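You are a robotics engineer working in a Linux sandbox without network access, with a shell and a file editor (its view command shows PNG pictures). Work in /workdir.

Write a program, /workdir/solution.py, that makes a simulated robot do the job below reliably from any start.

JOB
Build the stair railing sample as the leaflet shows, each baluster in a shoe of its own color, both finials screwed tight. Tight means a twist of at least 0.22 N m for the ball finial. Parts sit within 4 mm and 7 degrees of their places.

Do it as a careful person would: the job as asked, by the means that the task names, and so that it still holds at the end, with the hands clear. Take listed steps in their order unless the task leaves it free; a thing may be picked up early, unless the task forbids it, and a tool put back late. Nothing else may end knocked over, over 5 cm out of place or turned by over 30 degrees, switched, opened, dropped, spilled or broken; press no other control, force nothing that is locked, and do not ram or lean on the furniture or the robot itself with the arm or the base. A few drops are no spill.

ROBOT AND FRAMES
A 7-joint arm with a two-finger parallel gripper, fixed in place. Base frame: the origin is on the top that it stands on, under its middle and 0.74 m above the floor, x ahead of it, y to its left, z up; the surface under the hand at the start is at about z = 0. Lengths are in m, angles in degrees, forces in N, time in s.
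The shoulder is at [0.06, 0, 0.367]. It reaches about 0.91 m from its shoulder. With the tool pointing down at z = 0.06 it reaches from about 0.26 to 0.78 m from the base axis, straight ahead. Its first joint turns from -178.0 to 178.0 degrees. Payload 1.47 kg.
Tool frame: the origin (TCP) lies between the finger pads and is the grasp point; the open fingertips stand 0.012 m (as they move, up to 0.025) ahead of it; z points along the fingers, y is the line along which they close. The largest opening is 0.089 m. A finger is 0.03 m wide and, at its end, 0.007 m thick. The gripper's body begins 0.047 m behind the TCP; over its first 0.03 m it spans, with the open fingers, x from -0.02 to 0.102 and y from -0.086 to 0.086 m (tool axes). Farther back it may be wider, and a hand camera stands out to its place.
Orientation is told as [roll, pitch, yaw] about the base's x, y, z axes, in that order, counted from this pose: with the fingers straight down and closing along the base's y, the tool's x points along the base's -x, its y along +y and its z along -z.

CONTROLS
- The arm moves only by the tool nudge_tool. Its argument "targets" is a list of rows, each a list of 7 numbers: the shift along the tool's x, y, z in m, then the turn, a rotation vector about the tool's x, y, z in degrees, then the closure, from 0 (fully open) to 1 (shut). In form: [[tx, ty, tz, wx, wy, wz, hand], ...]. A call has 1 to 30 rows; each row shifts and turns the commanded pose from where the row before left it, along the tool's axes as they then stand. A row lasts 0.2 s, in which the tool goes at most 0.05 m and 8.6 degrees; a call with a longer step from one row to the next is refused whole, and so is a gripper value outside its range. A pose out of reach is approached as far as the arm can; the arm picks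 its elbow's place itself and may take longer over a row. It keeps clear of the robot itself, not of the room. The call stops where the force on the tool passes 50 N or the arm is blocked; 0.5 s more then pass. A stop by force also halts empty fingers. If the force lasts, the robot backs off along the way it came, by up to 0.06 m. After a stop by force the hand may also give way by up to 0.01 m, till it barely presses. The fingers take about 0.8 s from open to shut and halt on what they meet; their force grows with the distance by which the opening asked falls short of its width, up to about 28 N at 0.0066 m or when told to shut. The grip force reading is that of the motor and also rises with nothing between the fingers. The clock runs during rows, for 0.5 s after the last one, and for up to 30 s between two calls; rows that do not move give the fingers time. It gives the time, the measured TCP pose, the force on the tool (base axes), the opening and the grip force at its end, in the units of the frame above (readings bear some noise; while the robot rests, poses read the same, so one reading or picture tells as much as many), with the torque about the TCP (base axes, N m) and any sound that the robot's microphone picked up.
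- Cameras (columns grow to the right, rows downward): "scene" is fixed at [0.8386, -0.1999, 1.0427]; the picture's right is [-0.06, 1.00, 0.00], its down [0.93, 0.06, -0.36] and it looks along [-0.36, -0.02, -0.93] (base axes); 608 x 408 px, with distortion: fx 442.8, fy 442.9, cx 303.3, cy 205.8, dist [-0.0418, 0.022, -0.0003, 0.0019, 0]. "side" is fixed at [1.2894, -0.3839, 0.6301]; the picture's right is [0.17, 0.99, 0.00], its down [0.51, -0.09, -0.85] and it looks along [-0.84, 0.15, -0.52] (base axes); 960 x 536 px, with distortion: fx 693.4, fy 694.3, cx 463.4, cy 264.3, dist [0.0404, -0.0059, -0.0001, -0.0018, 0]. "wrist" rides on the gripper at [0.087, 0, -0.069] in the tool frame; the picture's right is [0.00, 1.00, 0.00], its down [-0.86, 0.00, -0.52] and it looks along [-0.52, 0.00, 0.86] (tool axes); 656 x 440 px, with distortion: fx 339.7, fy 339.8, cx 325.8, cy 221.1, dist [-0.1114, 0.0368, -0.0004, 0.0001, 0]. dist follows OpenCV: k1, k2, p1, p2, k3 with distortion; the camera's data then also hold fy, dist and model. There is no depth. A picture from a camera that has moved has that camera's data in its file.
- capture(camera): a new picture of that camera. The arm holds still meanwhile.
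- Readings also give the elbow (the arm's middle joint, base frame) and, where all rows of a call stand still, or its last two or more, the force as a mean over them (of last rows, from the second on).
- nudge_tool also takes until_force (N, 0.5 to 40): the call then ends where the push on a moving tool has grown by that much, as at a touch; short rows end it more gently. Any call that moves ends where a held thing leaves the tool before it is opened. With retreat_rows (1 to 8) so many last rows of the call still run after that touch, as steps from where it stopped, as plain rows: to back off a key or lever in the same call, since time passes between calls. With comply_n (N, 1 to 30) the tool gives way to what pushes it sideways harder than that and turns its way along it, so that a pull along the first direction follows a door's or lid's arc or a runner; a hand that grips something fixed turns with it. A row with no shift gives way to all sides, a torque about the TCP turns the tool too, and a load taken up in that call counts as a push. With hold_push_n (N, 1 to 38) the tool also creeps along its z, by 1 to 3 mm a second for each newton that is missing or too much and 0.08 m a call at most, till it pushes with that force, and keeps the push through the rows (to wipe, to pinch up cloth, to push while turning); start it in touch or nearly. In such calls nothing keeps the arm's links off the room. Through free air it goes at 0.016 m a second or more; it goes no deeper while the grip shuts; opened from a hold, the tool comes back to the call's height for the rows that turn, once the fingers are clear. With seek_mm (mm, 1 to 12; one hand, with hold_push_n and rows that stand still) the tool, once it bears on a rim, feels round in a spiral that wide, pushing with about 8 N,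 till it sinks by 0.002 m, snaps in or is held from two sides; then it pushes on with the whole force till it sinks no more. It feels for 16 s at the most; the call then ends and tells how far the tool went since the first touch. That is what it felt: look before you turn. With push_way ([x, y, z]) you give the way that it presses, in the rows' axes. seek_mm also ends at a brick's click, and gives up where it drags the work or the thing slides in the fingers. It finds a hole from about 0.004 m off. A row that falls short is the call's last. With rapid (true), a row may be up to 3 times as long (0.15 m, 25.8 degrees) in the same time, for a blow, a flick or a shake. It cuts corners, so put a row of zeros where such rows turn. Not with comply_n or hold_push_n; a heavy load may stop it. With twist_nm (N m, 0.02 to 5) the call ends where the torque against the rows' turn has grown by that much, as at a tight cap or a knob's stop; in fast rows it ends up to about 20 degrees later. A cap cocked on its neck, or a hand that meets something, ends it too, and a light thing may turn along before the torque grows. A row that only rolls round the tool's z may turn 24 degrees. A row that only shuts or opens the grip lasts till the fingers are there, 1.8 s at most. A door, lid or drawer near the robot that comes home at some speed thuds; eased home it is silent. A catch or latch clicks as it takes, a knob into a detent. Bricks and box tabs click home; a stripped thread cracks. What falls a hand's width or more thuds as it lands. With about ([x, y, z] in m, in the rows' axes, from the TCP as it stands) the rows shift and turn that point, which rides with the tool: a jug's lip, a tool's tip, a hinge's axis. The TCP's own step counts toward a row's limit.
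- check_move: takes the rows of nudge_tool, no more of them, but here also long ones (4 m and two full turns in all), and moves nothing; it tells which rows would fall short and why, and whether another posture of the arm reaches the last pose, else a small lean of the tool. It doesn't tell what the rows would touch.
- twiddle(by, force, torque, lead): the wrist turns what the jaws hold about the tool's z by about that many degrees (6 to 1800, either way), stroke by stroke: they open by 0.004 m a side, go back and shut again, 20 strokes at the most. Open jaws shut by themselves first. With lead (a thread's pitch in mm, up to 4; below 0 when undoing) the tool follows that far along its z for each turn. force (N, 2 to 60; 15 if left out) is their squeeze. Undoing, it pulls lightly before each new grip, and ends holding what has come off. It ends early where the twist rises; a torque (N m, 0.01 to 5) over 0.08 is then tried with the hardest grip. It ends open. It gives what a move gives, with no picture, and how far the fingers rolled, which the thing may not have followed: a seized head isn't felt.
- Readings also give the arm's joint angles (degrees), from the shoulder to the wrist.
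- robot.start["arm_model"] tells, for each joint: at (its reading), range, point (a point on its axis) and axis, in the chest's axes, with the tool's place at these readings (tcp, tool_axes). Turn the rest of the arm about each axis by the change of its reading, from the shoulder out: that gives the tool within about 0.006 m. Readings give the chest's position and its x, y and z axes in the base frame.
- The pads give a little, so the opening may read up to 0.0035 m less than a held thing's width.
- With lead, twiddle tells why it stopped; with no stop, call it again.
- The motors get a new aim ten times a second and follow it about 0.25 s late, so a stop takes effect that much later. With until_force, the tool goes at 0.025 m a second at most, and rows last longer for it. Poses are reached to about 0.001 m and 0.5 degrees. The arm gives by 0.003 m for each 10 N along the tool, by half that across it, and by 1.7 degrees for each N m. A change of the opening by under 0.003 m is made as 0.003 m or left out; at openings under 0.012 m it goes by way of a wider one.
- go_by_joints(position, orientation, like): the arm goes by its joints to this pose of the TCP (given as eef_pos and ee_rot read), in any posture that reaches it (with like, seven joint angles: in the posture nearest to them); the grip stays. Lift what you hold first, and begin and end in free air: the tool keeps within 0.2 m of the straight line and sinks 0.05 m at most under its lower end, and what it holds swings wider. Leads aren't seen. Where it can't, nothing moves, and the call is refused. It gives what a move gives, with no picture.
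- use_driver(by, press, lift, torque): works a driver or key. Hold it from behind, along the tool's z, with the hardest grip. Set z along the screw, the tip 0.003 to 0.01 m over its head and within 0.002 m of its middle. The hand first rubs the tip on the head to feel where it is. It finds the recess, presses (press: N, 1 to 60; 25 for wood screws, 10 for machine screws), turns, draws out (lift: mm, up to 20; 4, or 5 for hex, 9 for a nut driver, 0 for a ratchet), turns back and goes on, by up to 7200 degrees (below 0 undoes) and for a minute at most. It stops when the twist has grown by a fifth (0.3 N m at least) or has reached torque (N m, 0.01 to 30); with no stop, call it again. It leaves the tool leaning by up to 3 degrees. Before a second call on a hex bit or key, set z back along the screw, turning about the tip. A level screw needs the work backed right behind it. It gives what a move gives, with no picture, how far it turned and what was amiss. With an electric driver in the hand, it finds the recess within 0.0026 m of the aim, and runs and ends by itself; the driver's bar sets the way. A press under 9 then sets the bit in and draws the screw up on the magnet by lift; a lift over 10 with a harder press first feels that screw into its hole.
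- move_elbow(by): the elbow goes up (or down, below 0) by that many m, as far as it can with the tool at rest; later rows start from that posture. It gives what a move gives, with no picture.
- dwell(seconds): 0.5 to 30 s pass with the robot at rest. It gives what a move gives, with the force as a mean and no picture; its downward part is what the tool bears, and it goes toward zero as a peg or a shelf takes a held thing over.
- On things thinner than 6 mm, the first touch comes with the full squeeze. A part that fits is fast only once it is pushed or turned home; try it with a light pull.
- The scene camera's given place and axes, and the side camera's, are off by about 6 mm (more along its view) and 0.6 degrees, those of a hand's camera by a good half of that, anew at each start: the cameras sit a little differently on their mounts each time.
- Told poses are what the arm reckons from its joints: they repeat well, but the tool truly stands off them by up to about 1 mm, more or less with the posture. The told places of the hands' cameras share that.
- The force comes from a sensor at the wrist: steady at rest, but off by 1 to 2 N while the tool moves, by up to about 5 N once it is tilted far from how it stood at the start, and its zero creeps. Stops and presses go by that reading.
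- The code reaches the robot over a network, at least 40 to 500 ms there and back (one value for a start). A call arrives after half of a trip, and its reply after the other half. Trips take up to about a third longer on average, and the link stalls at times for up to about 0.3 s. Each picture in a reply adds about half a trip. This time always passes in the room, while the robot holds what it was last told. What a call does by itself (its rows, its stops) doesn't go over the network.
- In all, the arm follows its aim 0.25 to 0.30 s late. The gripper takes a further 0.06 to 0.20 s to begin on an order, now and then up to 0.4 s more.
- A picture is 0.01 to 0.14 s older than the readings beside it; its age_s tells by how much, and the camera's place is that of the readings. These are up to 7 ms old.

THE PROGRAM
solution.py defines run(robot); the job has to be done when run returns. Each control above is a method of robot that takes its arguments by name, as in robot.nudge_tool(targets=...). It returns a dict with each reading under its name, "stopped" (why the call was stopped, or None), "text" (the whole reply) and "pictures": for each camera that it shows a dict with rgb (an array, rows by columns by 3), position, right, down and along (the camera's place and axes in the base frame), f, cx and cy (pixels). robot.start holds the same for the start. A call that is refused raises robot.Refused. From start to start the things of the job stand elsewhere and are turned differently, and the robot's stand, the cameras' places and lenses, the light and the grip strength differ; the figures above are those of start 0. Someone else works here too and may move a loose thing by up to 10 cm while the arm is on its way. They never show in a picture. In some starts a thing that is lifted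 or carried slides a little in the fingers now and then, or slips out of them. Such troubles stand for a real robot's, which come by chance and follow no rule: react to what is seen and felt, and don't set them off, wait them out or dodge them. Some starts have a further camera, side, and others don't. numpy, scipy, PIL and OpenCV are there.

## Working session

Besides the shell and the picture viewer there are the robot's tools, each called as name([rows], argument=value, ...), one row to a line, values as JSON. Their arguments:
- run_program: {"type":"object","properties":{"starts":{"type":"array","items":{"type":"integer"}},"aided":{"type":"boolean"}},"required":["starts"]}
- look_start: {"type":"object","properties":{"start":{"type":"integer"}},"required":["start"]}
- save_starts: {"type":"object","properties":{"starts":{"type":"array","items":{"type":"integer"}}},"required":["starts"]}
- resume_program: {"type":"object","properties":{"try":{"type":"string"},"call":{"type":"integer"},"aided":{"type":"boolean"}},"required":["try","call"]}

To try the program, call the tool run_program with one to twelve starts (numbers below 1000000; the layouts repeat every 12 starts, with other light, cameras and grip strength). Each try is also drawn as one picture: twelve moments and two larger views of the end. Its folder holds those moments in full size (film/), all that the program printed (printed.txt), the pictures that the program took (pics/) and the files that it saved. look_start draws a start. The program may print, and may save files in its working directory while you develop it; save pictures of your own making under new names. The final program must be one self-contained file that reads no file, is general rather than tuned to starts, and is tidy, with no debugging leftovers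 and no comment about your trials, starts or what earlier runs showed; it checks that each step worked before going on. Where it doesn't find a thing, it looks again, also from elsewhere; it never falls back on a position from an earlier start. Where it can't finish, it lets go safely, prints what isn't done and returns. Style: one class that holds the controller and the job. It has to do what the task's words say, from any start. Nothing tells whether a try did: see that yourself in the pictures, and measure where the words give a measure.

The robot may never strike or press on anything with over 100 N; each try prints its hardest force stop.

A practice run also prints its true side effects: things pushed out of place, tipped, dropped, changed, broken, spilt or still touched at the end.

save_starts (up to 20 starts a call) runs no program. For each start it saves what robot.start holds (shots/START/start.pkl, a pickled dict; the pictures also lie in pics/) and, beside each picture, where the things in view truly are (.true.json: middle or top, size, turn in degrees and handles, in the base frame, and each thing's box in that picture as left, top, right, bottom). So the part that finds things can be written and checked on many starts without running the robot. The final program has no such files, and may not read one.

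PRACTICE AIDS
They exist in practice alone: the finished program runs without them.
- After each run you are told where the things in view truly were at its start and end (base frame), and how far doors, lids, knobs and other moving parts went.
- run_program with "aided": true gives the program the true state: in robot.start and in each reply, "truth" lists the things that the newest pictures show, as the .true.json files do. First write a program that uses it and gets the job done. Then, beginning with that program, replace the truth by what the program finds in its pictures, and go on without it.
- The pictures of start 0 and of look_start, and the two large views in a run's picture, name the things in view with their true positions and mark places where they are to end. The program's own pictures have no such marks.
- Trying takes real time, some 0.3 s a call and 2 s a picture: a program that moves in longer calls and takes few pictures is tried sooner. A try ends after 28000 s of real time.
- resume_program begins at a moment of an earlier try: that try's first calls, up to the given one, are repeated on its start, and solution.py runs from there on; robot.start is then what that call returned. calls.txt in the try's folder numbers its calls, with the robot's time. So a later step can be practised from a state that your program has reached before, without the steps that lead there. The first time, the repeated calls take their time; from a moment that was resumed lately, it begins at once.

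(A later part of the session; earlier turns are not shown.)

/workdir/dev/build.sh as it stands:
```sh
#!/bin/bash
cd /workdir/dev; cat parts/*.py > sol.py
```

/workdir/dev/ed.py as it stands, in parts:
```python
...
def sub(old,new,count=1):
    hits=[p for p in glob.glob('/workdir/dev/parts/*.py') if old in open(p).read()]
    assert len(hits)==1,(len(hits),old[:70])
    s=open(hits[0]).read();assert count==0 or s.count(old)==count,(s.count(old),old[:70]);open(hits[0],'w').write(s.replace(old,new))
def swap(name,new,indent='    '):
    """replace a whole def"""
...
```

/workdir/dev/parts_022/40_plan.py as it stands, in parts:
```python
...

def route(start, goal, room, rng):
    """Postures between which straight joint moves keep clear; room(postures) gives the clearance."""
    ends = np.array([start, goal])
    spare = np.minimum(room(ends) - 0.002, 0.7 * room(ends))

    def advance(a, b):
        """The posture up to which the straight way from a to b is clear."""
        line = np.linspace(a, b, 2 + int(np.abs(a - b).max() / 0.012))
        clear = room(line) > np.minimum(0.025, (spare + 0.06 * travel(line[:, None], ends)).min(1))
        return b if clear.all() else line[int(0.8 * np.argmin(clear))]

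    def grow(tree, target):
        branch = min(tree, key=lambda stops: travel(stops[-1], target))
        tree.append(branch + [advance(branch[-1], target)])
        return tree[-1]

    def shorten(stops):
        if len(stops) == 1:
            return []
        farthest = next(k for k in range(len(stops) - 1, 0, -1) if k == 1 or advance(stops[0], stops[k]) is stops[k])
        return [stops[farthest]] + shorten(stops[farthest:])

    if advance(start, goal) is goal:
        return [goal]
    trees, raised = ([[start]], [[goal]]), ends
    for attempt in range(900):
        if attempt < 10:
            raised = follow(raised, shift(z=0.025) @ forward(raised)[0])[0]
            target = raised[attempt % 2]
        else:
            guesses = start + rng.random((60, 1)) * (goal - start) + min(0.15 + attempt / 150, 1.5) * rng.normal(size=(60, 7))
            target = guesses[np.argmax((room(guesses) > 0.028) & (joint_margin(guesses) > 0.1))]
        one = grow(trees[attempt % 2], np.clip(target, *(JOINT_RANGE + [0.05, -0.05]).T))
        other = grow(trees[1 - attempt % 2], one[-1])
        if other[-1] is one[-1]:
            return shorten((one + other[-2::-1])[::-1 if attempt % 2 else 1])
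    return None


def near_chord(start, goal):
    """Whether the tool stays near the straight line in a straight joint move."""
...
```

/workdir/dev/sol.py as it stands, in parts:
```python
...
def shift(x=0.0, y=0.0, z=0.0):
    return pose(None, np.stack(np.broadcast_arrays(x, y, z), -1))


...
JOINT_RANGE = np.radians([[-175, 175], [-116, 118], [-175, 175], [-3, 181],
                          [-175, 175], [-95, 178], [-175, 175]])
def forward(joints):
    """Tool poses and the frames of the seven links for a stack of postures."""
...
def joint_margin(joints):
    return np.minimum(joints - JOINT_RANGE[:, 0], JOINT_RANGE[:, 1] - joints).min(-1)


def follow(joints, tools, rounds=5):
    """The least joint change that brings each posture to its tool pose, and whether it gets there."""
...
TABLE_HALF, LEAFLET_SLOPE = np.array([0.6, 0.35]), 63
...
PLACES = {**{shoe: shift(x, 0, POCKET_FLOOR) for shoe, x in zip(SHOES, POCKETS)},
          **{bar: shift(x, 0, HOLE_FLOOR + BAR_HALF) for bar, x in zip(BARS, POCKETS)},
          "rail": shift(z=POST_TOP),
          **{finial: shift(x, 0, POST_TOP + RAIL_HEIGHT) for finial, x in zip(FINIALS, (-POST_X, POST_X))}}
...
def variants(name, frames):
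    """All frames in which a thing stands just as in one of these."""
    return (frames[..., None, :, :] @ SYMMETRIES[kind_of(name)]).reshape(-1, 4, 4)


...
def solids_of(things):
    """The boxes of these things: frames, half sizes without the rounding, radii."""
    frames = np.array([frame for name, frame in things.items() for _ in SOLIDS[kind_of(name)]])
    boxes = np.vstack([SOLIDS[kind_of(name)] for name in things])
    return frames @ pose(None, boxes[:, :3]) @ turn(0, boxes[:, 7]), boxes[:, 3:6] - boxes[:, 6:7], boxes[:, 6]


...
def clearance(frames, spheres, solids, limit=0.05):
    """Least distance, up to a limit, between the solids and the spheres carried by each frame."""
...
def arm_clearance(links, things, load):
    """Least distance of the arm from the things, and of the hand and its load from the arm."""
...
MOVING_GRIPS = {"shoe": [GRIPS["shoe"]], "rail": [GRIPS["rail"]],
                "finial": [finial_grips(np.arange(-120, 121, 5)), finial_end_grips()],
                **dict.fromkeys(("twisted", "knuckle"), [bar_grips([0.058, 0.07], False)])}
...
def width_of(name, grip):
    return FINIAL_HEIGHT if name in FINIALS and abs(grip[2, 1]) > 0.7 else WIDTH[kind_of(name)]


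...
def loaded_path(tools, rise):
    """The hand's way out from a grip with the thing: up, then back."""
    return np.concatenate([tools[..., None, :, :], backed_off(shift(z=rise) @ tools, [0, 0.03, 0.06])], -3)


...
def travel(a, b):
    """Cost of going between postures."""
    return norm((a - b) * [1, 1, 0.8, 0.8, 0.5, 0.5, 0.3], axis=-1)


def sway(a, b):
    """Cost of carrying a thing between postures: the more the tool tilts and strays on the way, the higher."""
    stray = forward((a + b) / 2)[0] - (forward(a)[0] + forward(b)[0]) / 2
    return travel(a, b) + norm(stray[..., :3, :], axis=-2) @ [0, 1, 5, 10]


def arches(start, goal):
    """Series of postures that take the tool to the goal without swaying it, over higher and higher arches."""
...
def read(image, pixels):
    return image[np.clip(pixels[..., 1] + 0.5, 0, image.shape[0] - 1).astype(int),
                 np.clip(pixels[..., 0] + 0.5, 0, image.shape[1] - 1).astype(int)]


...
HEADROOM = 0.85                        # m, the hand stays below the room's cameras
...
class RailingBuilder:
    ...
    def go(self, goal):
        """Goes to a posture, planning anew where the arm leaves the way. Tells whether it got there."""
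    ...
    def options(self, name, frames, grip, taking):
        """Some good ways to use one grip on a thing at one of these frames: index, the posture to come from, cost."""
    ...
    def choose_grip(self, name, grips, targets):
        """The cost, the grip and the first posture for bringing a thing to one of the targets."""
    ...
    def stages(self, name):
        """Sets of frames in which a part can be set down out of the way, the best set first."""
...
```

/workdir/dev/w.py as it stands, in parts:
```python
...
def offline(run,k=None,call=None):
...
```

```bash
cd /workdir/dev; cat parts/70_handle.py
```

```text
    # ------------------------------------------------------------ choosing grips

    def elbow_room(self, name, frames, grips, taking):
        """For a thing at each frame and each grip: the room that hand and thing have on the way in and out."""
        kind, width, solids = kind_of(name), width_of(name, grips[0]), solids_of(self.others(name))
        tools = frames[:, None] @ grips
        loaded = loaded_path(tools, LIFT if taking else RISE[kind])
        room = np.where(tools[..., 2, 2] < 0.05, 0.02, 0)
        for paths, spheres, allowance in (
                (loaded[:, :, :1], hand_spheres(width), 0),
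                (empty_path(tools), hand_spheres(width + (PLAY if taking else LETTING_GO)), 0),
                (loaded[:, :, 1:], hand_spheres(width), 0),
                (loaded[:, :, 1:] @ inv(grips)[:, None], thing_spheres(kind, np.eye(4)), 0.009 * taking)):
            free = room > ROOM
            room[free] = np.minimum(room[free], clearance(paths[free], spheres, solids, 0.02).min(1) + allowance)
        return room

    def reaches(self, name, tools, load, taking, keep):
        """The arm's ways to take or put a thing at these tool poses: index, the posture to come from, cost."""
        legs = empty_path(tools), loaded_path(tools, LIFT if taking else RISE[kind_of(name)])
        index, joints, strain = ways(np.concatenate(legs[::-1] if taking else legs, 1), self.others(name), load, keep)
        return index, joints, strain + 0.2 * travel(joints, self.joints)

    def rate(self, name, frames, grips, families, taking):
        """The cost of each grip on a thing at the best of these frames; grips of one family share their postures."""
        room, costs = self.elbow_room(name, frames, grips, taking), np.full(len(grips), np.inf)
        rows, columns = np.nonzero(room > ROOM)
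        _, first, group = np.unique(np.c_[rows, families[columns]], axis=0, return_index=True, return_inverse=True)
        index, _, strain = self.reaches(name, frames[rows[first]] @ grips[columns[first]],
                                        hand_spheres(width_of(name, grips[0])), taking, 12)
        best = np.full(len(first), np.inf)
        np.minimum.at(best, index, strain)
        np.minimum.at(costs, columns, best[group.ravel()] + 0.004 / room[rows, columns])
        return costs

    def options(self, name, frames, grip, taking):
        """Some good ways to use one grip on a thing at one of these frames: index, the posture to come from, cost."""
        room = self.elbow_room(name, frames, grip[None], taking)[:, 0]
        free = np.flatnonzero(room > ROOM)
        load = np.vstack([hand_spheres(width_of(name, grip)), thing_spheres(kind_of(name), inv(grip))])
        index, joints, strain = self.reaches(name, frames[free] @ grip, load, taking, 2000 // (len(free) + 1))
        costs = strain + 0.004 / room[free[index]]
        good = np.flatnonzero(costs < costs.min(initial=99) + 4)
        good = self.rng.permutation(good)[:250]
        return free[index[good]], joints[good], costs[good]

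    def choose_grip(self, name, grips, targets):
        """The cost, the grip and the first posture for bringing a thing to one of the targets."""
        (grips, costs, families), sides = grips, [variants(name, self.things[name]), variants(name, targets)]
        hand = hand_spheres(width_of(name, grips[0]))
        fitting = clearance(grips, hand[hand[:, 3] > 0.01], solids_of({name: np.eye(4)})) > 0.002
        costs = np.where(fitting, costs, np.inf)
        for frames, taking in zip(sides, (True, False)):
            left = np.isfinite(costs)
            if left.any():
                costs[left] += self.rate(name, frames, grips[left], families[left], taking)
        for best in np.argsort(costs)[:min(np.isfinite(costs).sum(), 6)]:
            way, starts, first = self.options(name, sides[0], grips[best], True)
            _, ends, second = self.options(name, sides[1], grips[best], False)
            if len(starts) and len(ends):
                start = np.argmin(first + (second + sway(starts[:, None], ends)).min(1))
                self.trace("grip", name, costs[best], families[best])
                return costs[best], SYMMETRIES[kind_of(name)][way[start]] @ grips[best], starts[start]
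        return np.inf, None, None

    # ------------------------------------------------------------ taking and putting

    def confirm(self, name):
        """Follows a thing in the latest picture, and tells if that shows enough of it. Raises if it has gone."""
        before = self.things[name]
        score, share, frame = self.refit(name, before, ON_TOP)
        self.trace("seen", name, score, share, untwist(inv(before) @ frame))
        if share < (0.33 if name == "tread" else 0.2):
            return False
        distance, angle = gap(before, frame)
        if score < SEEN or distance > 0.008 or angle > 10:
            self.lose(name, before[:3, 3])
            raise RuntimeError(f"the {name} is not where it was")
        self.set_frame(name, frame)
        return True

    def approach(self, name, grip, posture):
        """Goes to a thing with parted fingers, seeing on the way that it is still there."""
        self.width = width_of(name, grip)
        self.set_opening(self.width + PLAY)
        if not self.go(posture):
            raise RuntimeError(f"there is no clear way to the {name}")
        self.glide(self.things[name] @ grip @ shift(z=-0.06))
        self.capture()
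        self.confirm(name)
        self.settle(self.things[name] @ grip @ shift(z=-0.025))
        if self.glide(self.things[name] @ grip, pace=0.005, until_force=6):
            self.lose_around(name, self.tool[:3, 3])
            raise RuntimeError(f"the hand met something on its way to the {name}")
        self.nudge([STILL])

    def pinch(self, name):
        self.set_opening(0)
        if not -0.007 < self.opening - self.width < (0.007 if name in BARS else 0.003):
            self.lose_around(name, self.tool[:3, 3])
            raise RuntimeError(f"the fingers did not close on the {name}")

    def sight_held(self, views):
        """How the held thing shows in the hand, and by how far that differs from when it was last sighted."""
        name, frame, points = self.held, self.tool @ self.sighted, SHAPES[kind_of(self.held)].faces[:, 0]
        if name not in BARS:
            frame = detect_held(views[-1], name, frame, self.tool, self.screens(name))
        elif len(views) > 2:
            frame = detect_tip(views, name, frame, self.tool)
        sighted = inv(self.tool) @ frame
        return sighted, norm(carry(sighted, points) - carry(self.sighted, points), axis=1).max()

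    def check_hold(self, views):
        """Makes sure that the thing is still in the hand, and follows it if it has slid there."""
        if self.slipped():
            raise RuntimeError(f"the {self.held} is not between the fingers")
        sighted, moved = self.sight_held(views)
        self.trace("hold", moved * 1e3, untwist(sighted @ inv(self.sighted)))
        if moved > (0.002 if self.held in BARS else 0.0015):
            self.hold, self.sighted = sighted @ inv(self.sighted) @ self.hold, sighted

    def take(self, name, grip, posture):
        self.approach(name, grip, posture)
        self.pinch(name)
        miss = untwist(inv(self.tool) @ self.things.pop(name) @ grip)
        self.held = name
        self.hold = self.sighted = twist(miss * [1, 0, 1, 0, 1, 0]) @ inv(grip)
        # A small difference is the camera's bias, which stays the same while the thing is held.
        self.sighted, moved = self.sight_held([self.capture()])
        self.trace("gripped", miss, untwist(self.sighted @ inv(self.hold)))
        if moved > 0.0035:
            self.hold = self.sighted
        if self.glide(*loaded_path(self.tool, LIFT)[1::2], pace=0.01):
            raise RuntimeError(f"the arm was stopped while lifting the {name}")
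        self.check_hold([self.capture()])

    def bring(self, targets, watching=True):
        """Carries what is held to just above the best of these targets, and returns that target."""
        rise, targets = RISE[kind_of(self.held)], variants(self.held, targets)
        for _ in range(4):
            index, ends, costs = self.options(self.held, targets, inv(self.hold), False)
            costs = costs + sway(self.joints, ends)
            if not len(index) or not self.go(ends[np.argmin(costs)]):
                continue
            target, planned, views = targets[index[np.argmin(costs)]], self.hold, []
            while gap(planned, self.hold)[1] < 3:
                self.settle(loaded_path(target @ inv(self.hold), rise)[max(3 - len(views), 1)])
                if len(views) == 3:
                    return target
                views.append(self.capture())
                if watching:
                    self.check_hold(views)
        raise RuntimeError(f"the {self.held} cannot be put there as it is held")

    def lower(self, goal, force):
        """Lowers the tool towards a goal till it is there or meets something."""
        self.glide(shift(z=goal[2, 3] - self.tool[2, 3] - 0.003) @ self.tool, pace=0.003, until_force=force)

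    def let_go(self, frame):
        name, self.held = self.held, None
        self.set_opening(max(self.width + LETTING_GO, self.opening + 0.004))
        self.set_frame(name, frame)
        self.glide(empty_path(self.tool)[-1], pace=0.01)

    def free_places(self, name, resting):
        """A few frames for a thing, lying in this way, that have room around them and are easy to reach."""
        spots, body = self.spots(0.04, 0.07, name), thing_spheres(kind_of(name), np.eye(4))
        upright = resting[2, 2] > 0.9 and name != "rail"
        frames = pose(None, spots)[:, None] @ turn(2, [0] if upright else np.arange(0, 180, 30)) @ resting
        room = clearance(frames, body, solids_of(self.others("table", name)), 0.09)
        ends = carry(inv(self.things["table"]) @ frames, body[:, :3])
        room = np.minimum(room, (TABLE_HALF - np.abs(ends[..., :2])).min((-1, -2)))
        awkward = np.maximum(np.abs(norm(spots[:, :2] - SHOULDER[:2], axis=1) - 0.42) - 0.1, 0)
        cost = (2 * awkward + 0.5 * norm(spots - self.things.get(name, self.tool)[:3, 3], axis=1))[:, None] - 3 * room
        chosen = []
        for frame in frames[room > 0.02][np.argsort(cost[room > 0.02])]:
            if len(chosen) < (3 if upright else 6) and all(np.dot(gap(frame, other), [12, 0.025]) > 1 for other in chosen):
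                chosen.append(frame)
        return np.reshape(chosen, (-1, 4, 4))

    def stages(self, name):
        """Sets of frames in which a part can be set down out of the way, the best set first."""
        kind = kind_of(name)
        if name in BARS and "rest" in self.things:
            slots = self.things["rest"] @ shift(np.linspace(-0.075, 0.075, 7)) @ RESTING[kind][0][0]
            solids = solids_of(self.others("table", "rest", name))
            yield slots[clearance(slots, thing_spheres(kind, np.eye(4)), solids) > 0.018]
        for resting in STAGES[kind]:
            yield self.free_places(name, resting)

    def set_down(self, targets, watching=True):
        target = self.bring(targets, watching)
        self.lower(target @ inv(self.hold), 3 if self.held in FINIALS else 8)
        self.let_go(target)

    def stage(self, name):
        """Moves a thing to a free place where it is easy to take anew, and stands it upright if it can."""
        for grips in MOVING_GRIPS[kind_of(name)]:
            for targets in self.stages(name):
                cost, grip, posture = self.choose_grip(name, grips, targets)
                if np.isfinite(cost):
                    self.take(name, grip, posture)
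                    self.set_down(targets)
                    return True
        return False

    # ------------------------------------------------------------ sliding

    def slides(self, name, riders, moves):
        """The frames along those of these moves (x, y, degrees) that meet nothing and end on the table."""
        start, steps = self.things[name], moves[:, None] * np.linspace(0, 1, 7)[:, None]
        frames = start @ shift(steps[..., 0], steps[..., 1]) @ turn(2, steps[..., 2])
        spheres = np.vstack([thing_spheres(kind_of(part), inv(start) @ self.things[part]) for part in [name, *riders]])
        room = clearance(frames, spheres, solids_of(self.others("table", name, *riders)))
        ends = carry(inv(self.things["table"]) @ frames[:, -1], spheres[:, :3])
        on_table = (np.abs(ends[..., :2]) < TABLE_HALF - 0.02).all((1, 2))
        return frames[(room.min(1) > np.minimum(room[:, 0] - 0.002, 0.012)) & on_table]

    def slide_grip(self, name, riders, frames):
        """The cost, the grip and the first posture for dragging a thing through these frames."""
        (grips, costs, _), hand = SLIDING_GRIPS[name], hand_spheres(WIDTH[name] + PLAY)
        grips = (turn(2, [0, 180])[:, None] @ grips).reshape(-1, 4, 4)
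        entry = empty_path(frames[0] @ grips)
        paths = np.concatenate([empty_path(frames[-1] @ grips)[:, ::-1], frames[-2:0:-1] @ grips[:, None], entry], 1)
        room = np.minimum(clearance(paths, hand, solids_of(self.others(name, *riders))).min(1),
                          clearance(entry, hand, solids_of(self.things)).min(1))
        if name == "tread":
            # It is too heavy to be turned in the fingers, so it is pulled by the post that has the longer way.
            lengths = norm((frames[-1] @ grips - frames[0] @ grips)[:, :3, 3], axis=1)
            room[lengths < lengths.mean()] = -1
        free = np.flatnonzero(room > 0.0015)
        index, joints, strain = ways(paths[free], self.things, hand, 12)
        if not len(index):
            return np.inf, None, None
        total = (np.resize(costs, len(grips)) + 0.004 / room)[free[index]] + strain + 0.5 * travel(joints, self.joints)
        best = np.argmin(total)
        return total[best], grips[free[index[best]]], joints[best]

    def slide(self, name, riders, paths):
        """Drags a thing, with what lies on it, along the first of these paths that the arm can follow."""
        for path in paths:
            cost, grip, posture = self.slide_grip(name, riders, path)
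            self.trace("slide", name, untwist(inv(path[0]) @ path[-1]), cost)
            if cost < 16:
                break
        else:
            return False
        self.approach(name, grip, posture)
        if name == "rail":
            options = {"hold_push_n": 14, "push_way": (-self.tool[2, :3]).tolist()}
            self.press(14, 8)
        else:
            options = {"until_force": 25}
            self.pinch(name)
        start = self.tool
        self.glide(*path[1:] @ inv(path[0]) @ start, pace=0.008, **options)
        self.nudge([STILL])
        move = self.tool @ inv(start)
        move = shift(*self.tool[:2, 3]) @ turn(2, heading(move)) @ shift(*-start[:2, 3])
        for part in [name, *riders]:
            self.set_frame(part, move @ self.things[part])
        self.set_opening(self.width + PLAY)
        self.glide(empty_path(self.tool)[-1], pace=0.01)
        view, place = self.look_at(name, self.things[name]), self.things[name][:3, 3]
        for part in [name, *riders]:
            self.lose(part, place)
        self.views.append(view)
        self.find_missing(1)
        return True

    def draw_near(self, name, parts):
        """Slides the rest or the rail to where the first of these parts is easy to take, and the others too."""
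        steps, start = np.arange(-0.15, 0.151, 0.03), self.things[name]
        riders, turns = (parts, np.arange(-90, 91, 15)) if name == "rest" else ([], [0])
        paths = self.slides(name, riders, grid(steps, steps, turns))
        costs = np.array([np.dot(gap(start, path[-1]), [0.4, 0.0007]) for path in paths])
        solids = solids_of(self.others("table", name, *parts))
        for part, weight in zip(parts, (2, 0.5, 0.5, 0.5)):
            grips, grip_costs, _ = GRIPS[kind_of(part)]
            grips = variants(part, inv(start) @ self.things[part]) @ grips[np.argmin(grip_costs)]
            tools = paths[:, -1:] @ grips[np.argsort(grips[:, 2, 2])[:2]]
            reach = norm(carry(tools, -WRIST_TO_TCP[None] * EZ)[..., 0, :] - SHOULDER, axis=-1)
            room = clearance(empty_path(tools)[:, :, ::3], hand_spheres(WIDTH[kind_of(part)] + PLAY), solids).min(2)
            costs += weight * (np.maximum(reach, 0.6) + 0.1 * (room < 0.015)).min(1)
        paths = [path for path in paths[np.argsort(costs)[:40]] if np.dot(gap(start, path[-1]), [100, 0.1]) > 1]
        if name == "rest":
            self.rest_stops.append(start)
        return self.slide(name, riders, paths)

    def crowding(self, treads):
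        """For each place of the tread: by how much the robot's own stand would be in the way of the work."""
        fingers = np.c_[grid([-0.064, 0.064], [-0.055, 0, 0.055], [0.09]), np.full(6, 0.015)]
        room = clearance(treads, fingers, solids_of({"stand": self.things["stand"]}))
        posts = norm(carry(treads, np.outer([-POST_X, POST_X], EX))[..., :2] - SHOULDER[:2], axis=-1).min(-1)
        return np.maximum(0.012 - room, 0) + np.maximum(0.2 - posts, 0)

    def make_room(self):
        """Draws the tread a little away from the robot's stand where it has to, but not out of its place."""
        start = self.things["tread"]
        pivot = shift(-0.09 * np.sign(carry(inv(start), SHOULDER[None])[0, 0]))
        steps = grid(np.arange(-0.04, 0.041, 0.005), np.arange(-24, 25, 2))[:, None] * np.linspace(0, 1, 7)[:, None]
        paths = start @ pivot @ shift(steps[..., 0]) @ turn(2, steps[..., 1]) @ inv(pivot)
        paths = paths[[np.less(gap(self.tread_start, path[-1]), [0.044, 25]).all() for path in paths]]
        gains = self.crowding(start) - self.crowding(paths[:, -1])
        paths = paths[np.argsort(-gains)[:min((gains > 0.006).sum(), 5)]]
        if not len(paths):
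            return
        for part in PLACES:
            if clearance(paths[0], thing_spheres("tread", np.eye(4)), solids_of({part: self.things[part]})).min() < 0.035:
                self.stage(part)
        if self.slide("tread", [], paths) and self.crowding(self.things["tread"]) < self.crowding(start) - 0.005:
            self.make_room()

    def restore_rest(self):
        """Slides the emptied rest back to where it lay, by its earlier stops where the straight way is not free."""
        for _ in range(12):
            if not self.rest_stops:
                return
            for count, stop in enumerate(self.rest_stops):
                move = inv(self.things["rest"]) @ stop
                moves = np.array([*move[:2, 3], (heading(move) + 90) % 180 - 90]) + grid(
                    [0, -0.015, 0.015], [0, -0.015, 0.015], [0])
                if norm(moves[0] / [0.025, 0.025, 12]) < 1:
                    del self.rest_stops[count:]
                    break
                if self.slide("rest", [], self.slides("rest", [], moves)):
                    break
            else:
                break
        raise RuntimeError("the rest cannot be slid back")
```

```bash
cd /workdir/dev; cat parts/80_job.py parts/99_run.py; cat dbg.py; cat k16.py; cat lg.sh; cat ed.py
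```

```text
    # ------------------------------------------------------------ the job

    def fetch(self, name):
        """Takes a part so that it can be put in its place, after making it ready where that is needed."""
        for _ in range(5):
            cost, grip, posture = self.choose_grip(name, GRIPS[kind_of(name)], self.things["tread"] @ PLACES[name])
            if cost < EASY or not self.make_ready(name):
                break
        else:
            cost, grip, posture = self.choose_grip(name, GRIPS[kind_of(name)], self.things["tread"] @ PLACES[name])
        if np.isinf(cost):
            self.lose(name, self.things[name][:3, 3])
            raise RuntimeError(f"there is no grip on the {name}")
        self.take(name, grip, posture)

    def make_ready(self, name):
        """Moves a part to where it is easier to take. Tells whether there was a way to."""
        lying = [bar for bar in BARS if bar in self.things and bar not in self.placed
                 and (np.abs((inv(self.things["rest"]) @ self.things[bar])[:3, 3] - 0.018 * EZ) < [0.1, 0.04, 0.004]).all()]
        if name in lying:
            return self.draw_near("rest", lying)
        return self.stage(name) or name == "rail" and self.draw_near(name, [name])

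    def seat(self):
        """Puts the held part in its place, feeling for that where the part stops short."""
        name = self.held
        entry, slack = SEATS[kind_of(name)]
        if name in BARS and self.opening > BAR_WIDTH + 0.0021:
            raise RuntimeError(f"the {name} is held by its corners")
        place = inv(self.things["tread"]) @ self.bring(self.things["tread"] @ PLACES[name])
        if name in FINIALS and self.tool[2, 2] > -np.cos(np.radians(7)):
            raise RuntimeError(f"the {name} is held askew")
        self.confirm("tread")
        goal = self.things["tread"] @ place @ inv(self.hold)
        self.settle(shift(z=entry) @ goal)
        self.lower(goal, 5)
        before, seeks = np.inf, [] if name in BARS else [4, 6, 4]
        while not self.slipped():
            short = self.tool[2, 3] - goal[2, 3]
            self.trace("short", untwist(inv(goal @ self.hold) @ self.tool @ self.hold))
            if short < slack:
                return
            if short < before - 0.001:
                self.press(8, 6)
            elif seeks:
                self.press(8, 2, seek_mm=seeks.pop())
            else:
                break
            before = short
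        raise RuntimeError(f"the {name} did not go into its place")

    def screw(self):
        """Turns the finial on its stud till it is tight."""
        name, self.held = self.held, None
        for _ in range(4):
            stopped = self.note(self.robot.twiddle(by=1080, force=15, torque=TIGHT, lead=1.25))
            self.closure = 1 - self.opening / FULL_OPENING
            if stopped:
                break
        self.held = name
        if "twist" not in (stopped or ""):
            self.let_go(self.tool @ self.hold)
            raise RuntimeError(f"the {name} did not get tight")

    def verify(self, name):
        """Makes sure, if need be from several sides, that a part sits in its place."""
        views, sitting = [], False
        for attempt in range(5):
            target = "tread" if sitting else name
            views.append(self.look_at(target, self.things[target], views) if attempt else self.capture())
            tracked = self.confirm("tread")
            score, share, frame = self.refit(name, self.things[name], CLOSE_BY)
            distance, angle = gap(self.things[name], frame)
            self.trace("sits", name, score, share, untwist(inv(self.things[name]) @ frame))
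            sitting = sitting or score > SEEN and share > 0.3 and distance < 0.005 and angle < 7
            if sitting and (tracked or name in SHOES):
                break
        if not sitting:
            self.placed.remove(name)
            self.lose(name, self.things[name][:3, 3])
            raise RuntimeError(f"the {name} does not show in its place")

    def install(self, name):
        """One attempt to build a part in."""
        if not self.held:
            self.fetch(name)
        self.seat()
        if name in FINIALS:
            self.screw()
        self.placed.append(name)
        self.let_go(self.tool @ self.hold)
        self.verify(name)

    def get_clear(self):
        """Notes what has slipped out of the hand, and draws the hand out of a tight spot."""
        self.nudge([STILL] * 3)
        if self.slipped():
            self.lose_around(self.held, (self.tool @ self.hold)[:3, 3])
            self.held = None
        if not self.held and self.closure == 1:
            self.set_opening(self.opening + PLAY)
        if clearance(self.tool, self.load(), solids_of(self.things)) < (0.01 if self.held else 0.03):
            way_out = shift(z=RISE[kind_of(self.held)]) @ self.tool if self.held else empty_path(self.tool)[-1]
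            self.glide(way_out, pace=0.01)

    def put_aside(self):
        """Sets what is held down out of the way; if it is held too oddly for that, just as it hangs."""
        load = self.load()
        hanging = shift(z=(load[:, 2] + load[:, 3]).max() + 0.002) @ DOWN @ self.hold
        for targets in [*self.stages(self.held), self.free_places(self.held, hanging)]:
            try:
                return self.set_down(targets)
            except RuntimeError:
                if self.slipped():
                    raise
        self.set_down(targets, watching=False)

    def review(self):
        """Makes sure that the parts which are built in, but not yet held by others, still sit in their places."""
        covered_shoes = [shoe for shoe, bar in zip(SHOES, BARS) if bar in self.placed]
        for name in [] if "rail" in self.placed else self.placed[::-1]:
            if name not in covered_shoes:
                self.verify(name)

    def recover(self, thoroughly):
        """Gets ready for another attempt after a step went wrong."""
        self.get_clear()
        if thoroughly:
            if self.held:
                self.put_aside()
            if self.placed:
                self.find_missing(3)
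                self.review()

    def work(self):
        """Does all that is still to be done."""
        if self.tread_start is None:
            self.survey()
        self.find_missing(3)
        if not self.placed and not self.held:
            self.make_room()
        for name in PLACES:
            if name not in self.placed:
                self.install(name)
        self.restore_rest()
        self.look_at("tread", self.things["tread"])

    def give_up(self):
        """Sets down what is still held, draws the hand back and tells what is not done."""
        try:
            self.get_clear()
            if self.held:
                self.put_aside()
        except (RuntimeError, self.robot.Refused):
            if self.held:
                self.glide(shift(z=-self.tool[2, 3]) @ self.tool, pace=0.005, until_force=4)
                self.let_go(self.tool @ self.hold)
        undone = [f"the {name} is not built in" for name in PLACES if name not in self.placed]
        undone += ["the baluster rest is not back in its place"] if self.rest_stops else []
        print(f"Not done: {'; '.join(undone) or 'the last look at the railing'}.")

    def build(self):
        """Works till the job is done, or till it has gone wrong too often."""
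        setbacks = []
        while setbacks.count(len(self.placed)) < 10:
            try:
                if setbacks:
                    self.recover(setbacks.count(len(self.placed)) % 2 == 0)
                self.work()
                return print("The railing is built.")
            except (RuntimeError, self.robot.Refused) as trouble:
                print(f"Trouble: {trouble}.")
                self.trace("TROUBLE", trouble)
                setbacks.append(len(self.placed))
        self.give_up()

    def trace(self, *values):
        pass


def run(robot):
    RailingBuilder(robot).build()
import sys,time,pickle
sys.path.insert(0,'/workdir/dev')
from w import *
import sol
np.set_printoptions(precision=4,suppress=True,linewidth=200)
LOG=open('log.txt','w')
def say(*a):
    print(*[('%.2f'%x if isinstance(x,float) else (x*1000).round(1) if isinstance(x,np.ndarray) else x) for x in a],file=LOG,flush=True)
class Spy:
    """logs every call"""
    def __init__(s,r): s.r=r;s.start=r.start;s.Refused=r.Refused;s.n=0;s.truth=None;s.last=r.start
    def __getattr__(s,k):
        def f(**a):
            s.n+=1
            try: r=getattr(s.r,k)(**a)
            except Exception as e: say('  #%d %s REFUSED %s'%(s.n,k,e),{x:np.round(y,3).tolist() for x,y in a.items() if x!='targets'},'from',s.last['joint angles']);raise
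            if r.get('truth'): s.truth=r['truth']
            o={x:y for x,y in a.items() if x not in('targets','position','orientation','like','camera')}
            if k!='capture' and k!='check_move':
                s.last=r
                say('  #%d %s t%.0f p%s r%s F%s M%s op%.4f %s %s'%(s.n,k[:3],r['time_s'],r['eef_pos'],r['ee_rot'],r['contact_force'],r['moment'],r['opening'],o or '',r.get('stopped') or ''))
                extra=[l for l in r['text'].split('\n') if not l.split(':')[0] in('time_s','eef_pos','ee_rot','contact_force','moment','opening','finger_force','joint angles','elbow','chest position','chest axes','mean force','stops so far',"joints allow a turn about the tool's z of")]
                if k=='go_by_joints' and np.abs(np.subtract(a['like'],r['joint angles'])).max()>8: extra.append('POSTURE OFF %s'%np.subtract(r['joint angles'],a['like']).round(0))
                if extra: say('     TEXT',' | '.join(extra)[:500])
            return r
        return f
KEYS=('things','placed','rest_stops','tread_start','held','hold','sighted','closure','width','mount','mount_doubt','cast','eye','cells','unseen','rng','tool','joints','opening')
class Dev(RailingBuilder):
    def __init__(s,robot):
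        if 'wrist' not in robot.start.get('pictures',{}): robot.start['pictures']=robot.capture(camera='wrist')['pictures']
        s.log=[];s.offs={};s.snaps={};super().__init__(Spy(robot))
    def wrist_view(s,p):
        s.log.append(dict(p={**p,'rgb':cv2.imencode('.png',p['rgb'])[1]},tool=s.tool,opening=s.opening,things=dict(s.things),held=s.held,hold=s.hold,mount=s.mount,cast=s.cast,n=s.robot.n,joints=s.joints,truth=s.robot.truth))
        say('  pic',len(s.log)-1)
        return super().wrist_view(p)
    def capture(s):
        v=super().capture()
        th=dict(s.things)
        if s.held: th[s.held]=s.tool@s.hold
        for n,F in th.items():
            key={'rail':'handrail','rest':'baluster rest','tread':'stair tread'}.get(n) or ('finial' if 'finial' in n else n.split()[0]+' shoe' if 'shoe' in n else n.split()[0]+' '+kind_of(n) if 'bar' in n else None)
            T=s.tr(key) if key else []
            if not T: continue
            c=carry(F,np.array([[0,0,{'shoe':.01,'rail':.014,'finial':.0235,'tread':.098,'rest':.006}.get(kind_of(n),0)]]))[0]
            t=min(T,key=lambda t:norm(c-t[0]));d=t[0]-c
            if n==s.held: say('  TRUEHOLD',n,s.tool[:3,:3].T@d,'tilt',t[2],'est %.0f'%np.degrees(np.arccos(min(F[2,2],1))),'yaw',t[1],'est %.0f'%heading(F))
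            elif norm(d)>.004 and (len(T)>1 or 'finial' not in n or norm(d)<.02) and norm(d-s.offs.get(n,0))>.002: s.offs[n]=d;say('  OFF',n,d,'tilt',t[2])
        return v
    def trace(s,*a): say(*a,'#%d'%s.robot.n) if a[0]=='TROUBLE' else say('*',*a)
    def install(s,n): say('INSTALL',n,'call',s.robot.n,'cpu %.0f'%time.process_time());s.snap();super().install(n)
    def snap(s): s.snaps[s.robot.n]=pickle.dumps({k:getattr(s,k) for k in KEYS});pickle.dump(s.snaps,open('snaps.pkl','wb'))
    def restore(s,run,n):
        for k,v in pickle.loads(pickle.load(open(f'/workdir/runs/{run}/snaps.pkl','rb'))[n]).items(): setattr(s,k,v)
        s.robot.n=n
    def dump(s):
        for k in range(0,len(s.log),40): pickle.dump(s.log[k:k+40],open('log_%02d.pkl'%(k//40),'wb'))
    def cheat(s,lay):
        W=world_from_truth(layout(lay),1);W['first finial'],W['second finial']=W.pop('left finial'),W.pop('right finial');s.things=W
        T=W['tread'];V=[];pts=carry(T,grid(np.linspace(-.17,.17,12),[-.05,0,.05],[.031]))
        for k in range(4): V.append(s.look(pts,np.ones(len(pts)),.24,['tread'],V))
        T,M=fit(V,'tread',T,T,ON_TOP,s.screens('tread'),[.004]*3+[.008]*3,(10,7,5,3,2,1.5,1.5));s.things['tread']=T
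        s.mount,s.mount_doubt,s.cast=M,.002,np.median([v.cast for v in V],0);s.eye=s.eye@M
    def save_state(s,name): pickle.dump({k:getattr(s,k) for k in('things','placed','held','hold','closure','mount','mount_doubt','cast','eye')},open(f'/workdir/dev/state_{name}.pkl','wb'));say('STATE',name,'at call',s.robot.n)
    def load_state(s,name):
        for k,v in pickle.load(open(f'/workdir/dev/state_{name}.pkl','rb')).items(): setattr(s,k,v)
    def tr(b,key): return [(t['centre'],t['yaw'],t.get('tilt')) for t in b.robot.truth or [] if all(k in t['name'] for k in key.split())]
from w import *
import sol,time,sys
A=sol.arches;cnt=[0]
def arches(a,b):
    cnt[0]=0
    for s in A(a,b): cnt[0]+=1;yield s
    cnt[0]=-cnt[0]
sol.arches=arches
for run in sys.argv[1:]:
    S=pickle.load(open(f'/workdir/runs/{run}/snaps.pkl','rb'));o=[];done=set()
    for call in S:
        b,L=offline(run,call=call);b.trace=lambda *a:0;n=list(PLACES)[len(b.placed)]
        if b.held or n in done or n not in b.things: continue
        done.add(n)
        for grips,T in ([(MOVING_GRIPS['finial'][0],next(b.stages(n)))] if n in FINIALS else [])+[(GRIPS[kind_of(n)],b.things['tread']@PLACES[n])]:
            c,g,q=b.choose_grip(n,grips,T)
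            if c>20: break
            F=b.things.pop(n);b.held,b.hold,b.opening=n,inv(g),width_of(n,g);b.tool=loaded_path(F@g,.015)[-1];b.joints=follow(q[None],b.tool[None],8)[0][0]
            V=variants(n,T);ix,ps,cs=b.options(n,V,g,False);j=np.argmin(cs+sway(b.joints,ps));k=ix[j];t=time.time();st=b.way_to(ps[j]);t=time.time()-t
            Q=np.vstack([np.linspace(x,y,8) for x,y in zip([b.joints]+st,st)]);P=forward(Q)[0]
            cnt[0]>0 and o.append(".") or cnt[0]<=0 and o.append('%s a%d n%d L%.2f z%.2f tilt%.0f %.1fs'%(n,cnt[0],len(st),norm(np.diff(P[:,:3,3],axis=0),axis=1).sum(),P[:,2,3].max(),np.degrees(np.arccos((P@b.hold)[:,2,2].min())),t))
            b.things[n]=V[k];b.held=None;b.joints=st[-1]
    print(run,' | '.join(o))
#!/bin/bash
# lg.sh RUN  -> compact trouble summary
for d in /workdir/runs/$1*; do echo "== $(basename $d) $(grep -E '^END' $d/log.txt) $(tail -1 $d/printed.txt | cut -c1-150)"; grep -E "^TROUB" $d/log.txt | sed 's/TROUBLE/|/' | tr '\n' ' '; echo; done
import glob
def sub(old,new,count=1):
    hits=[p for p in glob.glob('/workdir/dev/parts/*.py') if old in open(p).read()]
    assert len(hits)==1,(len(hits),old[:70])
    s=open(hits[0]).read();assert count==0 or s.count(old)==count,(s.count(old),old[:70]);open(hits[0],'w').write(s.replace(old,new))
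def swap(name,new,indent='    '):
    """replace a whole def"""
    import re
    hits=[p for p in glob.glob('/workdir/dev/parts/*.py') if '\n'+indent+'def '+name+'(' in open(p).read()]
    assert len(hits)==1,(hits,name)
    s=open(hits[0]).read();i=s.index('\n'+indent+'def '+name+'(')+1
    m=re.search(r'\n+(?= {0,%d}[^ \n])'%len(indent),s[i:]);j=i+m.start() if m else len(s.rstrip('\n'))
    open(hits[0],'w').write(s[:i]+new.strip('\n')+s[j:] if new else s[:i].rstrip('\n')+s[j:])
```

```bash
cd /workdir/dev; cat w.py | head -80; cat k17.py
```

```text
from common import *
from sol import *
def world_from_truth(ts, extra=None):
    W={'stand':np.eye(4)};k=0
    for t in ts:
        n=t['name'];c=t['centre'];F=shift(c[0],c[1],0)@turn(2,t['yaw']);col=n.split()[0]
        if n=='stair tread': W['tread']=F;W['table']=F@shift(0,.07,0)
        elif 'shoe' in n: W[col+' shoe']=shift(z=c[2]-.01)@F
        elif n=='baluster rest': W['rest']=F
        elif 'baluster' in n: W[col+' bar']=shift(z=c[2])@F@turn(0,t['tilt'])
        elif 'handrail' in n: W['rail']=shift(z=c[2]-.014)@F
        elif 'finial' in n: W[('left','right')[k]+' finial']=shift(z=c[2])@F@turn(1,-t['tilt'])@shift(z=-.0235);k+=1
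        elif 'leaflet' in n: W['leaflet']=F
    if extra:
        if 'rest' not in W:
            a,b=W['copper bar'][:3,3],W['silver bar'][:3,3];W['rest']=shift(*((a+b)/2)[:2])@turn(2,np.degrees(np.arctan2(*(a-b)[1::-1])))
        if 'leaflet' not in W: W['leaflet']=W['tread']@shift(-.3,.285,0)
    return W
def draw(view,name,frame,im,zoom=1,col=(0,255,0),solids=None):
    sh=SHAPES[kind_of(name)];eye=carry(inv(frame),view.camera[None,:3,3])[0]
    s=outline(sh.edges,eye)[0];P=sh.edges[s,0];P=P[~self_hidden(sh,eye,P)];P=carry(frame,P)
    if solids is not None: P=P[~hidden(view.camera[:3,3],P,solids)]
    uv=project(view,P);uv=uv[read(view.open,uv)>0]
    for p in ((uv+.5)*zoom-.5).round().astype(int): cv2.circle(im,tuple(p.tolist()),1 if zoom>2 else 0,col,-1)
def handblock(T,op,m=.005):
    h=hand_spheres(op);return np.c_[carry(T,h[:,:3]),h[:,3]+m]
def armblock(q):
    L=forward(q)[1];return np.array([[*carry(L[int(l)],np.array([[x,y,z]]))[0],r] for l,x,y,z,r in ARM])
def zoomed(rgb,z): return cv2.resize(gam(rgb,.75),None,fx=z,fy=z,interpolation=cv2.INTER_CUBIC)
def flat_about(F,name): return pose(None,carry(F,SOLIDS[kind_of(name)][:1,:3])[0])
FLAT=np.array([.004,.004,0,0,0,.05])
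def tool_of(r): return pose(Rotation.from_euler('xyz',r['ee_rot'],degrees=True).as_matrix()@DOWN[:3,:3],r['eef_pos'])
def start_view(d,cam):
    b=handblock(tool_of(d),.0887)
    if cam!='wrist': b=np.vstack([b,armblock(np.radians(d['joint angles'])),thing_spheres('stand',np.eye(4))])
    return make_view(d['pictures'][cam],b)
def err(n,F,G):
    k=kind_of(n);S=SYMMETRIES.get(k,turn(2,[0,180]) if k!='leaflet' else turn(2,[0]))
    return norm((middle_of(n,F)-middle_of(n,G))[:2,3])*1000,min(gap(F@s,G)[1] for s in S)
class Log(list):
    def __getitem__(s,k):
        if isinstance(k,slice): return [s[i] for i in range(len(s))[k]]
        l=dict(list.__getitem__(s,k))
        if l['p']['rgb'].ndim<3: l['p']={**l['p'],'rgb':cv2.imdecode(l['p']['rgb'],1)}
        return l
def getlog(run):
    import glob
    return Log(sum([pickle.load(open(f,'rb')) for f in sorted(glob.glob(f'/workdir/runs/{run}/log*.pkl'))],[]))
def offline(run,k=None,call=None):
    import types
    s=int(run.split('start')[1]);L=getlog(run);b=RailingBuilder(types.SimpleNamespace(start=load(s%12)))
    if len(L):
        l=L[k if k is not None else max(i for i,x in enumerate(L) if x['n']<=call)]
        b.things,b.held,b.hold,b.mount,b.cast,b.mount_doubt=dict(l['things']),l['held'],l['hold'],l['mount'],l['cast'],.002
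        b.tool,b.joints,b.opening=l['tool'],l['joints'],l['opening'];b.view=b.wrist_view(l['p']);b.eye=b.eye@b.mount
    if call is not None:
        for a,v in pickle.loads(pickle.load(open(f'/workdir/runs/{run}/snaps.pkl','rb'))[call]).items(): setattr(b,a,v)
    b.trace=lambda *a:print(*[np.round(x,3) if not isinstance(x,str) and x is not None else x for x in a])
    return b,L
def plan_picture(things,size=520):
    im=np.full((350,size,3),255,np.uint8);Fi=inv(things['table'])
    px=lambda P:np.int32(np.c_[260+carry(Fi,P)[:,0]*420,170-carry(Fi,P)[:,1]*420])
    cv2.polylines(im,[px(carry(things['table'],np.array([[-.6,-.35,0],[.6,-.35,0],[.6,.35,0],[-.6,.35,0]])))],True,(200,200,200))
    for n,F in sorted(things.items(),key=lambda x:x[1][2,3]):
        if n=='table': continue
        col=(0,0,0) if 'black' in n else (220,180,0) if 'gold' in n else (150,150,170) if 'silver' in n else (220,90,30) if 'copper' in n else (0,0,255) if n=='stand' else (170,130,90)
        for bx in SOLIDS[kind_of(n)][:1 if n=='leaflet' else 9]:
            h=cv2.convexHull(px(carry(F,bx[:3]+grid(*[[-1,1]]*3)*bx[3:6])))
            cv2.polylines(im,[h],True,col) if n in('stand','leaflet','tread') else cv2.fillConvexPoly(im,h,col)
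    c=tuple(px(SHOULDER[None])[0].tolist());cv2.circle(im,c,int(.70*420),(0,200,255),1)
    return im
np.set_printoptions(precision=3,suppress=True,linewidth=200)
from w import *
import sol,time,sys
A=sol.arches;cnt=[0]
def arches(a,b):
    cnt[0]=0
    for s in A(a,b): cnt[0]+=1;yield s
    cnt[0]=-cnt[0]
sol.arches=arches
for run in sys.argv[1:]:
    S=pickle.load(open(f'/workdir/runs/{run}/snaps.pkl','rb'));o=[];done=set()
    for call in S:
        b,L=offline(run,call=call);b.trace=lambda *a:0;n=list(PLACES)[len(b.placed)]
        if b.held or n in done or n not in b.things: continue
        done.add(n)
        for grips,T in ([(MOVING_GRIPS['finial'][0],next(b.stages(n)))] if n in FINIALS else [])+[(GRIPS[kind_of(n)],b.things['tread']@PLACES[n])]:
            c,g,q=b.choose_grip(n,grips,T)
            if c>20: break
            F=b.things.pop(n);b.held,b.hold,b.opening=n,inv(g),width_of(n,g);b.tool=loaded_path(F@g,.015)[-1];b.joints=follow(q[None],b.tool[None],8)[0][0]
            V=variants(n,T);cs,ps=b.rate(n,V,g[None],np.zeros(1),False,b.joints);k=np.argmin(cs);t=time.time();st=b.way_to(ps[k,0]);t=time.time()-t
            Q=np.vstack([np.linspace(x,y,8) for x,y in zip([b.joints]+st,st)]);P=forward(Q)[0]
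            cnt[0]>0 and o.append(".") or cnt[0]<=0 and o.append('%s a%d n%d L%.2f z%.2f tilt%.0f %.1fs'%(n,cnt[0],len(st),norm(np.diff(P[:,:3,3],axis=0),axis=1).sum(),P[:,2,3].max(),np.degrees(np.arccos((P@b.hold)[:,2,2].min())),t))
            cnt[0]<=0 and print(n,np.degrees(q).round(),np.degrees(st[-1]).round(),b.tool[:3,3],np.sort(cs.ravel())[:3],c)
            b.things[n]=V[k];b.held=None;b.joints=st[-1]
    print(run,' | '.join(o))
```

```bash
cd /workdir/dev; cat > k18.py <<'E'
from w import *
import sol,time,sys
for run in sys.argv[1:]:
    S=pickle.load(open(f'/workdir/runs/{run}/snaps.pkl','rb'));done=set()
    for call in S:
        b,L=offline(run,call=call);b.trace=lambda *a:0;n=list(PLACES)[len(b.placed)]
        if b.held or n in done or n not in b.things or n!='first finial': continue
        done.add(n)
        grips,T=MOVING_GRIPS['finial'][0],next(b.stages(n))
        c,g,q=b.choose_grip(n,grips,T)
        F=b.things.pop(n);b.held,b.hold,b.opening=n,inv(g),width_of(n,g);b.tool=loaded_path(F@g,.015)[-1];b.joints=follow(q[None],b.tool[None],8)[0][0]
        V=variants(n,T);ix,ps,cs=b.options(n,V,g,False);j=np.argmin(cs+sway(b.joints,ps));goal=ps[j]
        print(run,c,np.degrees(b.joints).round(),np.degrees(goal).round(),b.tool[:3,3],forward(goal)[0][:3,3],b.tool[:3,2],forward(goal)[0][:3,2])
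        load, solids, table = b.load(), solids_of(b.things), inv(b.things["table"])
        for st in list(arches(b.joints,goal))[:5]:
            Q=np.vstack([np.linspace(x,y,8) for x,y in zip(st,st[1:])]);tools,links=forward(Q)
            heights = tools[:, 2, :3] @ load[:, :3].T + tools[:, 2, 3:]
            inside = (TABLE_HALF - np.abs((table @ tools)[:, :2, 3])).min(1)
            print([ (round(x[0],3),round(x.min(),3),round(x[-1],3)) for x in map(np.ndarray.tolist and np.array,(clearance(tools, load, solids), arm_clearance(links, b.things, load),0.45 * (heights - load[:, 3]).min(1),.4*inside))].__repr__().replace('np.float64',''))
E
OMP_NUM_THREADS=1 python3 k18.py 024_start13 024_start6
```

```text
024_start13 10.878309678386515 [ 44.  58. -77. 154. 103.  44. 125.] [ 78.  74. -43. 162.  15.  18. 124.] [ 0.283 -0.289  0.105] [ 0.228 -0.22   0.076] [ 0.149 -0.27  -0.951] [-0.243 -0.908 -0.342]
[((0.05), (-0.025), (0.019)), ((0.031), (-0.029), (0.031)), ((0.032), (0.02), (0.02)), ((0.098), (0.098), (0.1))]
[((0.05), (-0.026), (0.019)), ((0.031), (-0.004), (0.031)), ((0.032), (0.02), (0.02)), ((0.098), (0.098), (0.1))]
[((0.05), (-0.037), (0.019)), ((0.031), (-0.03), (0.031)), ((0.032), (0.018), (0.02)), ((0.098), (0.096), (0.1))]
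[((0.05), (-0.015), (0.019)), ((0.031), (0.007), (0.031)), ((0.032), (0.02), (0.02)), ((0.098), (0.098), (0.1))]
[((0.05), (-0.03), (0.019)), ((0.031), (-0.032), (0.031)), ((0.032), (0.02), (0.02)), ((0.098), (0.096), (0.1))]
024_start6 9.166841160167106 [ 78.  87. -78.  86.  56. 109. 134.] [ 76.  73. -74. 112.  66. 112. -17.] [0.444 0.188 0.09 ] [0.369 0.166 0.105] [-0.548 -0.406 -0.731] [-0.683  0.183 -0.707]
[((0.05), (0.05), (0.05)), ((0.031), (0.023), (0.031)), ((0.027), (0.023), (0.03)), ((0.008), (0.008), (0.034))]
[((0.05), (0.05), (0.05)), ((0.031), (0.022), (0.031)), ((0.027), (0.027), (0.03)), ((0.008), (0.008), (0.034))]
[((0.05), (0.05), (0.05)), ((0.031), (0.031), (0.031)), ((0.027), (0.023), (0.03)), ((0.008), (-0.006), (0.034))]
[((0.05), (0.05), (0.05)), ((0.031), (0.022), (0.031)), ((0.027), (0.027), (0.03)), ((0.008), (0.008), (0.034))]
[((0.05), (0.05), (0.05)), ((0.031), (0.031), (0.031)), ((0.027), (0.027), (0.03)), ((0.008), (-0.006), (0.034))]
```

```bash
cd /workdir/dev; cat > /tmp/e.py <<'E'
import sys;sys.path.insert(0,'/workdir/dev')
from ed import *
swap('route','''
def route(start, goal, room, rng):
    """Postures between which straight joint moves keep clear; room(postures) gives the clearance.

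    Without random numbers, only ways that keep the tool steady are tried.
    """
    ends = np.array([start, goal])
    spare = np.minimum(room(ends) - 0.002, 0.7 * room(ends))

    def advance(a, b):
        """The posture up to which the straight way from a to b is clear."""
        line = np.linspace(a, b, 2 + int(np.abs(a - b).max() / 0.012))
        clear = room(line) > np.minimum(0.025 if rng else 0.02, (spare + 0.06 * travel(line[:, None], ends)).min(1))
        return b if clear.all() else line[int(0.8 * np.argmin(clear))]

    def grow(tree, target):
        branch = min(tree, key=lambda stops: travel(stops[-1], target))
        tree.append(branch + [advance(branch[-1], target)])
        return tree[-1]

    def shorten(stops):
        if len(stops) == 1:
            return []
        farthest = next(k for k in range(len(stops) - 1, 0, -1) if k == 1 or advance(stops[0], stops[k]) is stops[k])
        return [stops[farthest]] + shorten(stops[farthest:])

    if not rng:
        return next((stops[1:] for stops in arches(start, goal)
                     if all(advance(a, b) is b for a, b in zip(stops, stops[1:]))), None)
    if advance(start, goal) is goal:
        return [goal]
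    trees, raised = ([[start]], [[goal]]), ends
    for attempt in range(900):
        if attempt < 10:
            raised = follow(raised, shift(z=0.025) @ forward(raised)[0])[0]
            target = raised[attempt % 2]
        else:
            guesses = rng.normal(start + rng.random((60, 1)) * (goal - start), min(0.15 + attempt / 150, 1.5))
            target = guesses[np.argmax((room(guesses) > 0.028) & (joint_margin(guesses) > 0.1))]
        one = grow(trees[attempt % 2], np.clip(target, *(JOINT_RANGE + [0.05, -0.05]).T))
        other = grow(trees[1 - attempt % 2], one[-1])
        if other[-1] is one[-1]:
            return shorten((one + other[-2::-1])[::-1 if attempt % 2 else 1])
    return None
''','')
swap('way_to','''
    def way_to(self, goal, steady=False):
        """The stops of a clear way to a posture. What is held is kept steady if possible, else over the table."""
        load, solids, table = self.load(), solids_of(self.things), inv(self.things["table"])

        def room(joints, over_table):
            tools, links = forward(joints)
            heights = tools[:, 2, :3] @ load[:, :3].T + tools[:, 2, 3:]
            least = np.min([clearance(tools, load, solids), arm_clearance(links, self.things, load),
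                            0.45 * (heights - load[:, 3]).min(1), HEADROOM - heights.max(1)], 0)
            inside = (TABLE_HALF - np.abs((table @ tools)[:, :2, 3])).min(1)
            return np.minimum(least, 0.4 * inside) if over_table else least

        manners = [(None, True), (self.rng, True), (self.rng, False)]
        for rng, over_table in manners[:1] if steady else manners if self.held else manners[2:]:
            stops = route(self.joints, goal, lambda joints: room(joints, over_table), rng)
            if stops:
                return stops
        return None
''')
sub('''            costs = costs + sway(self.joints, ends)
            if not len(index) or not self.go(ends[np.argmin(costs)]):
                continue
            target, planned, views = targets[index[np.argmin(costs)]], self.hold, []
''','''            if not len(index):
                break
            order = np.argsort(costs + sway(self.joints, ends))
            best = next((k for k in order[:96:8] if self.way_to(ends[k], steady=True)), order[0])
            if not self.go(ends[best]):
                continue
            target, planned, views = targets[index[best]], self.hold, []
''')
E
python3 /tmp/e.py; sh build.sh
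python3 - <<'E'
s=open('/workdir/dev/k16.py').read()
s=s.replace("j=np.argmin(cs+sway(b.joints,ps));k=ix[j];t=time.time();","t=time.time();od=np.argsort(cs+sway(b.joints,ps));j=next((k for k in od[:96:8] if b.way_to(ps[k],True)),od[0]);k=ix[j];")
open('/workdir/dev/k16.py','w').write(s)
E
ls ../runs | tail -14; (OMP_NUM_THREADS=1 python3 k16.py 024_start13 024_start21 024_start10 & OMP_NUM_THREADS=1 python3 k16.py 024_start6 023_start23; wait)
```

```text
022_start19
022_start20
022_start21
022_start23
023_start10
023_start13
023_start21
023_start23
023_start6
024_start10
024_start13
024_start21
024_start23
024_start6
024_start6 . | . | . | . | . | first finial a-21 n2 L0.45 z0.20 tilt88 1.6s | . | . | .
023_start23 . | gold shoe a-18 n2 L0.40 z0.19 tilt27 1.9s | . | . | . | . | . | . | . | . | .
024_start13 . | . | . | . | black bar a0 n2 L0.73 z0.37 tilt118 1.3s | . | . | first finial a-18 n3 L1.04 z0.47 tilt88 8.9s | . | . | .
024_start21 . | . | . | . | . | . | . | . | .
024_start10 . | . | . | . | . | . | . | .
```

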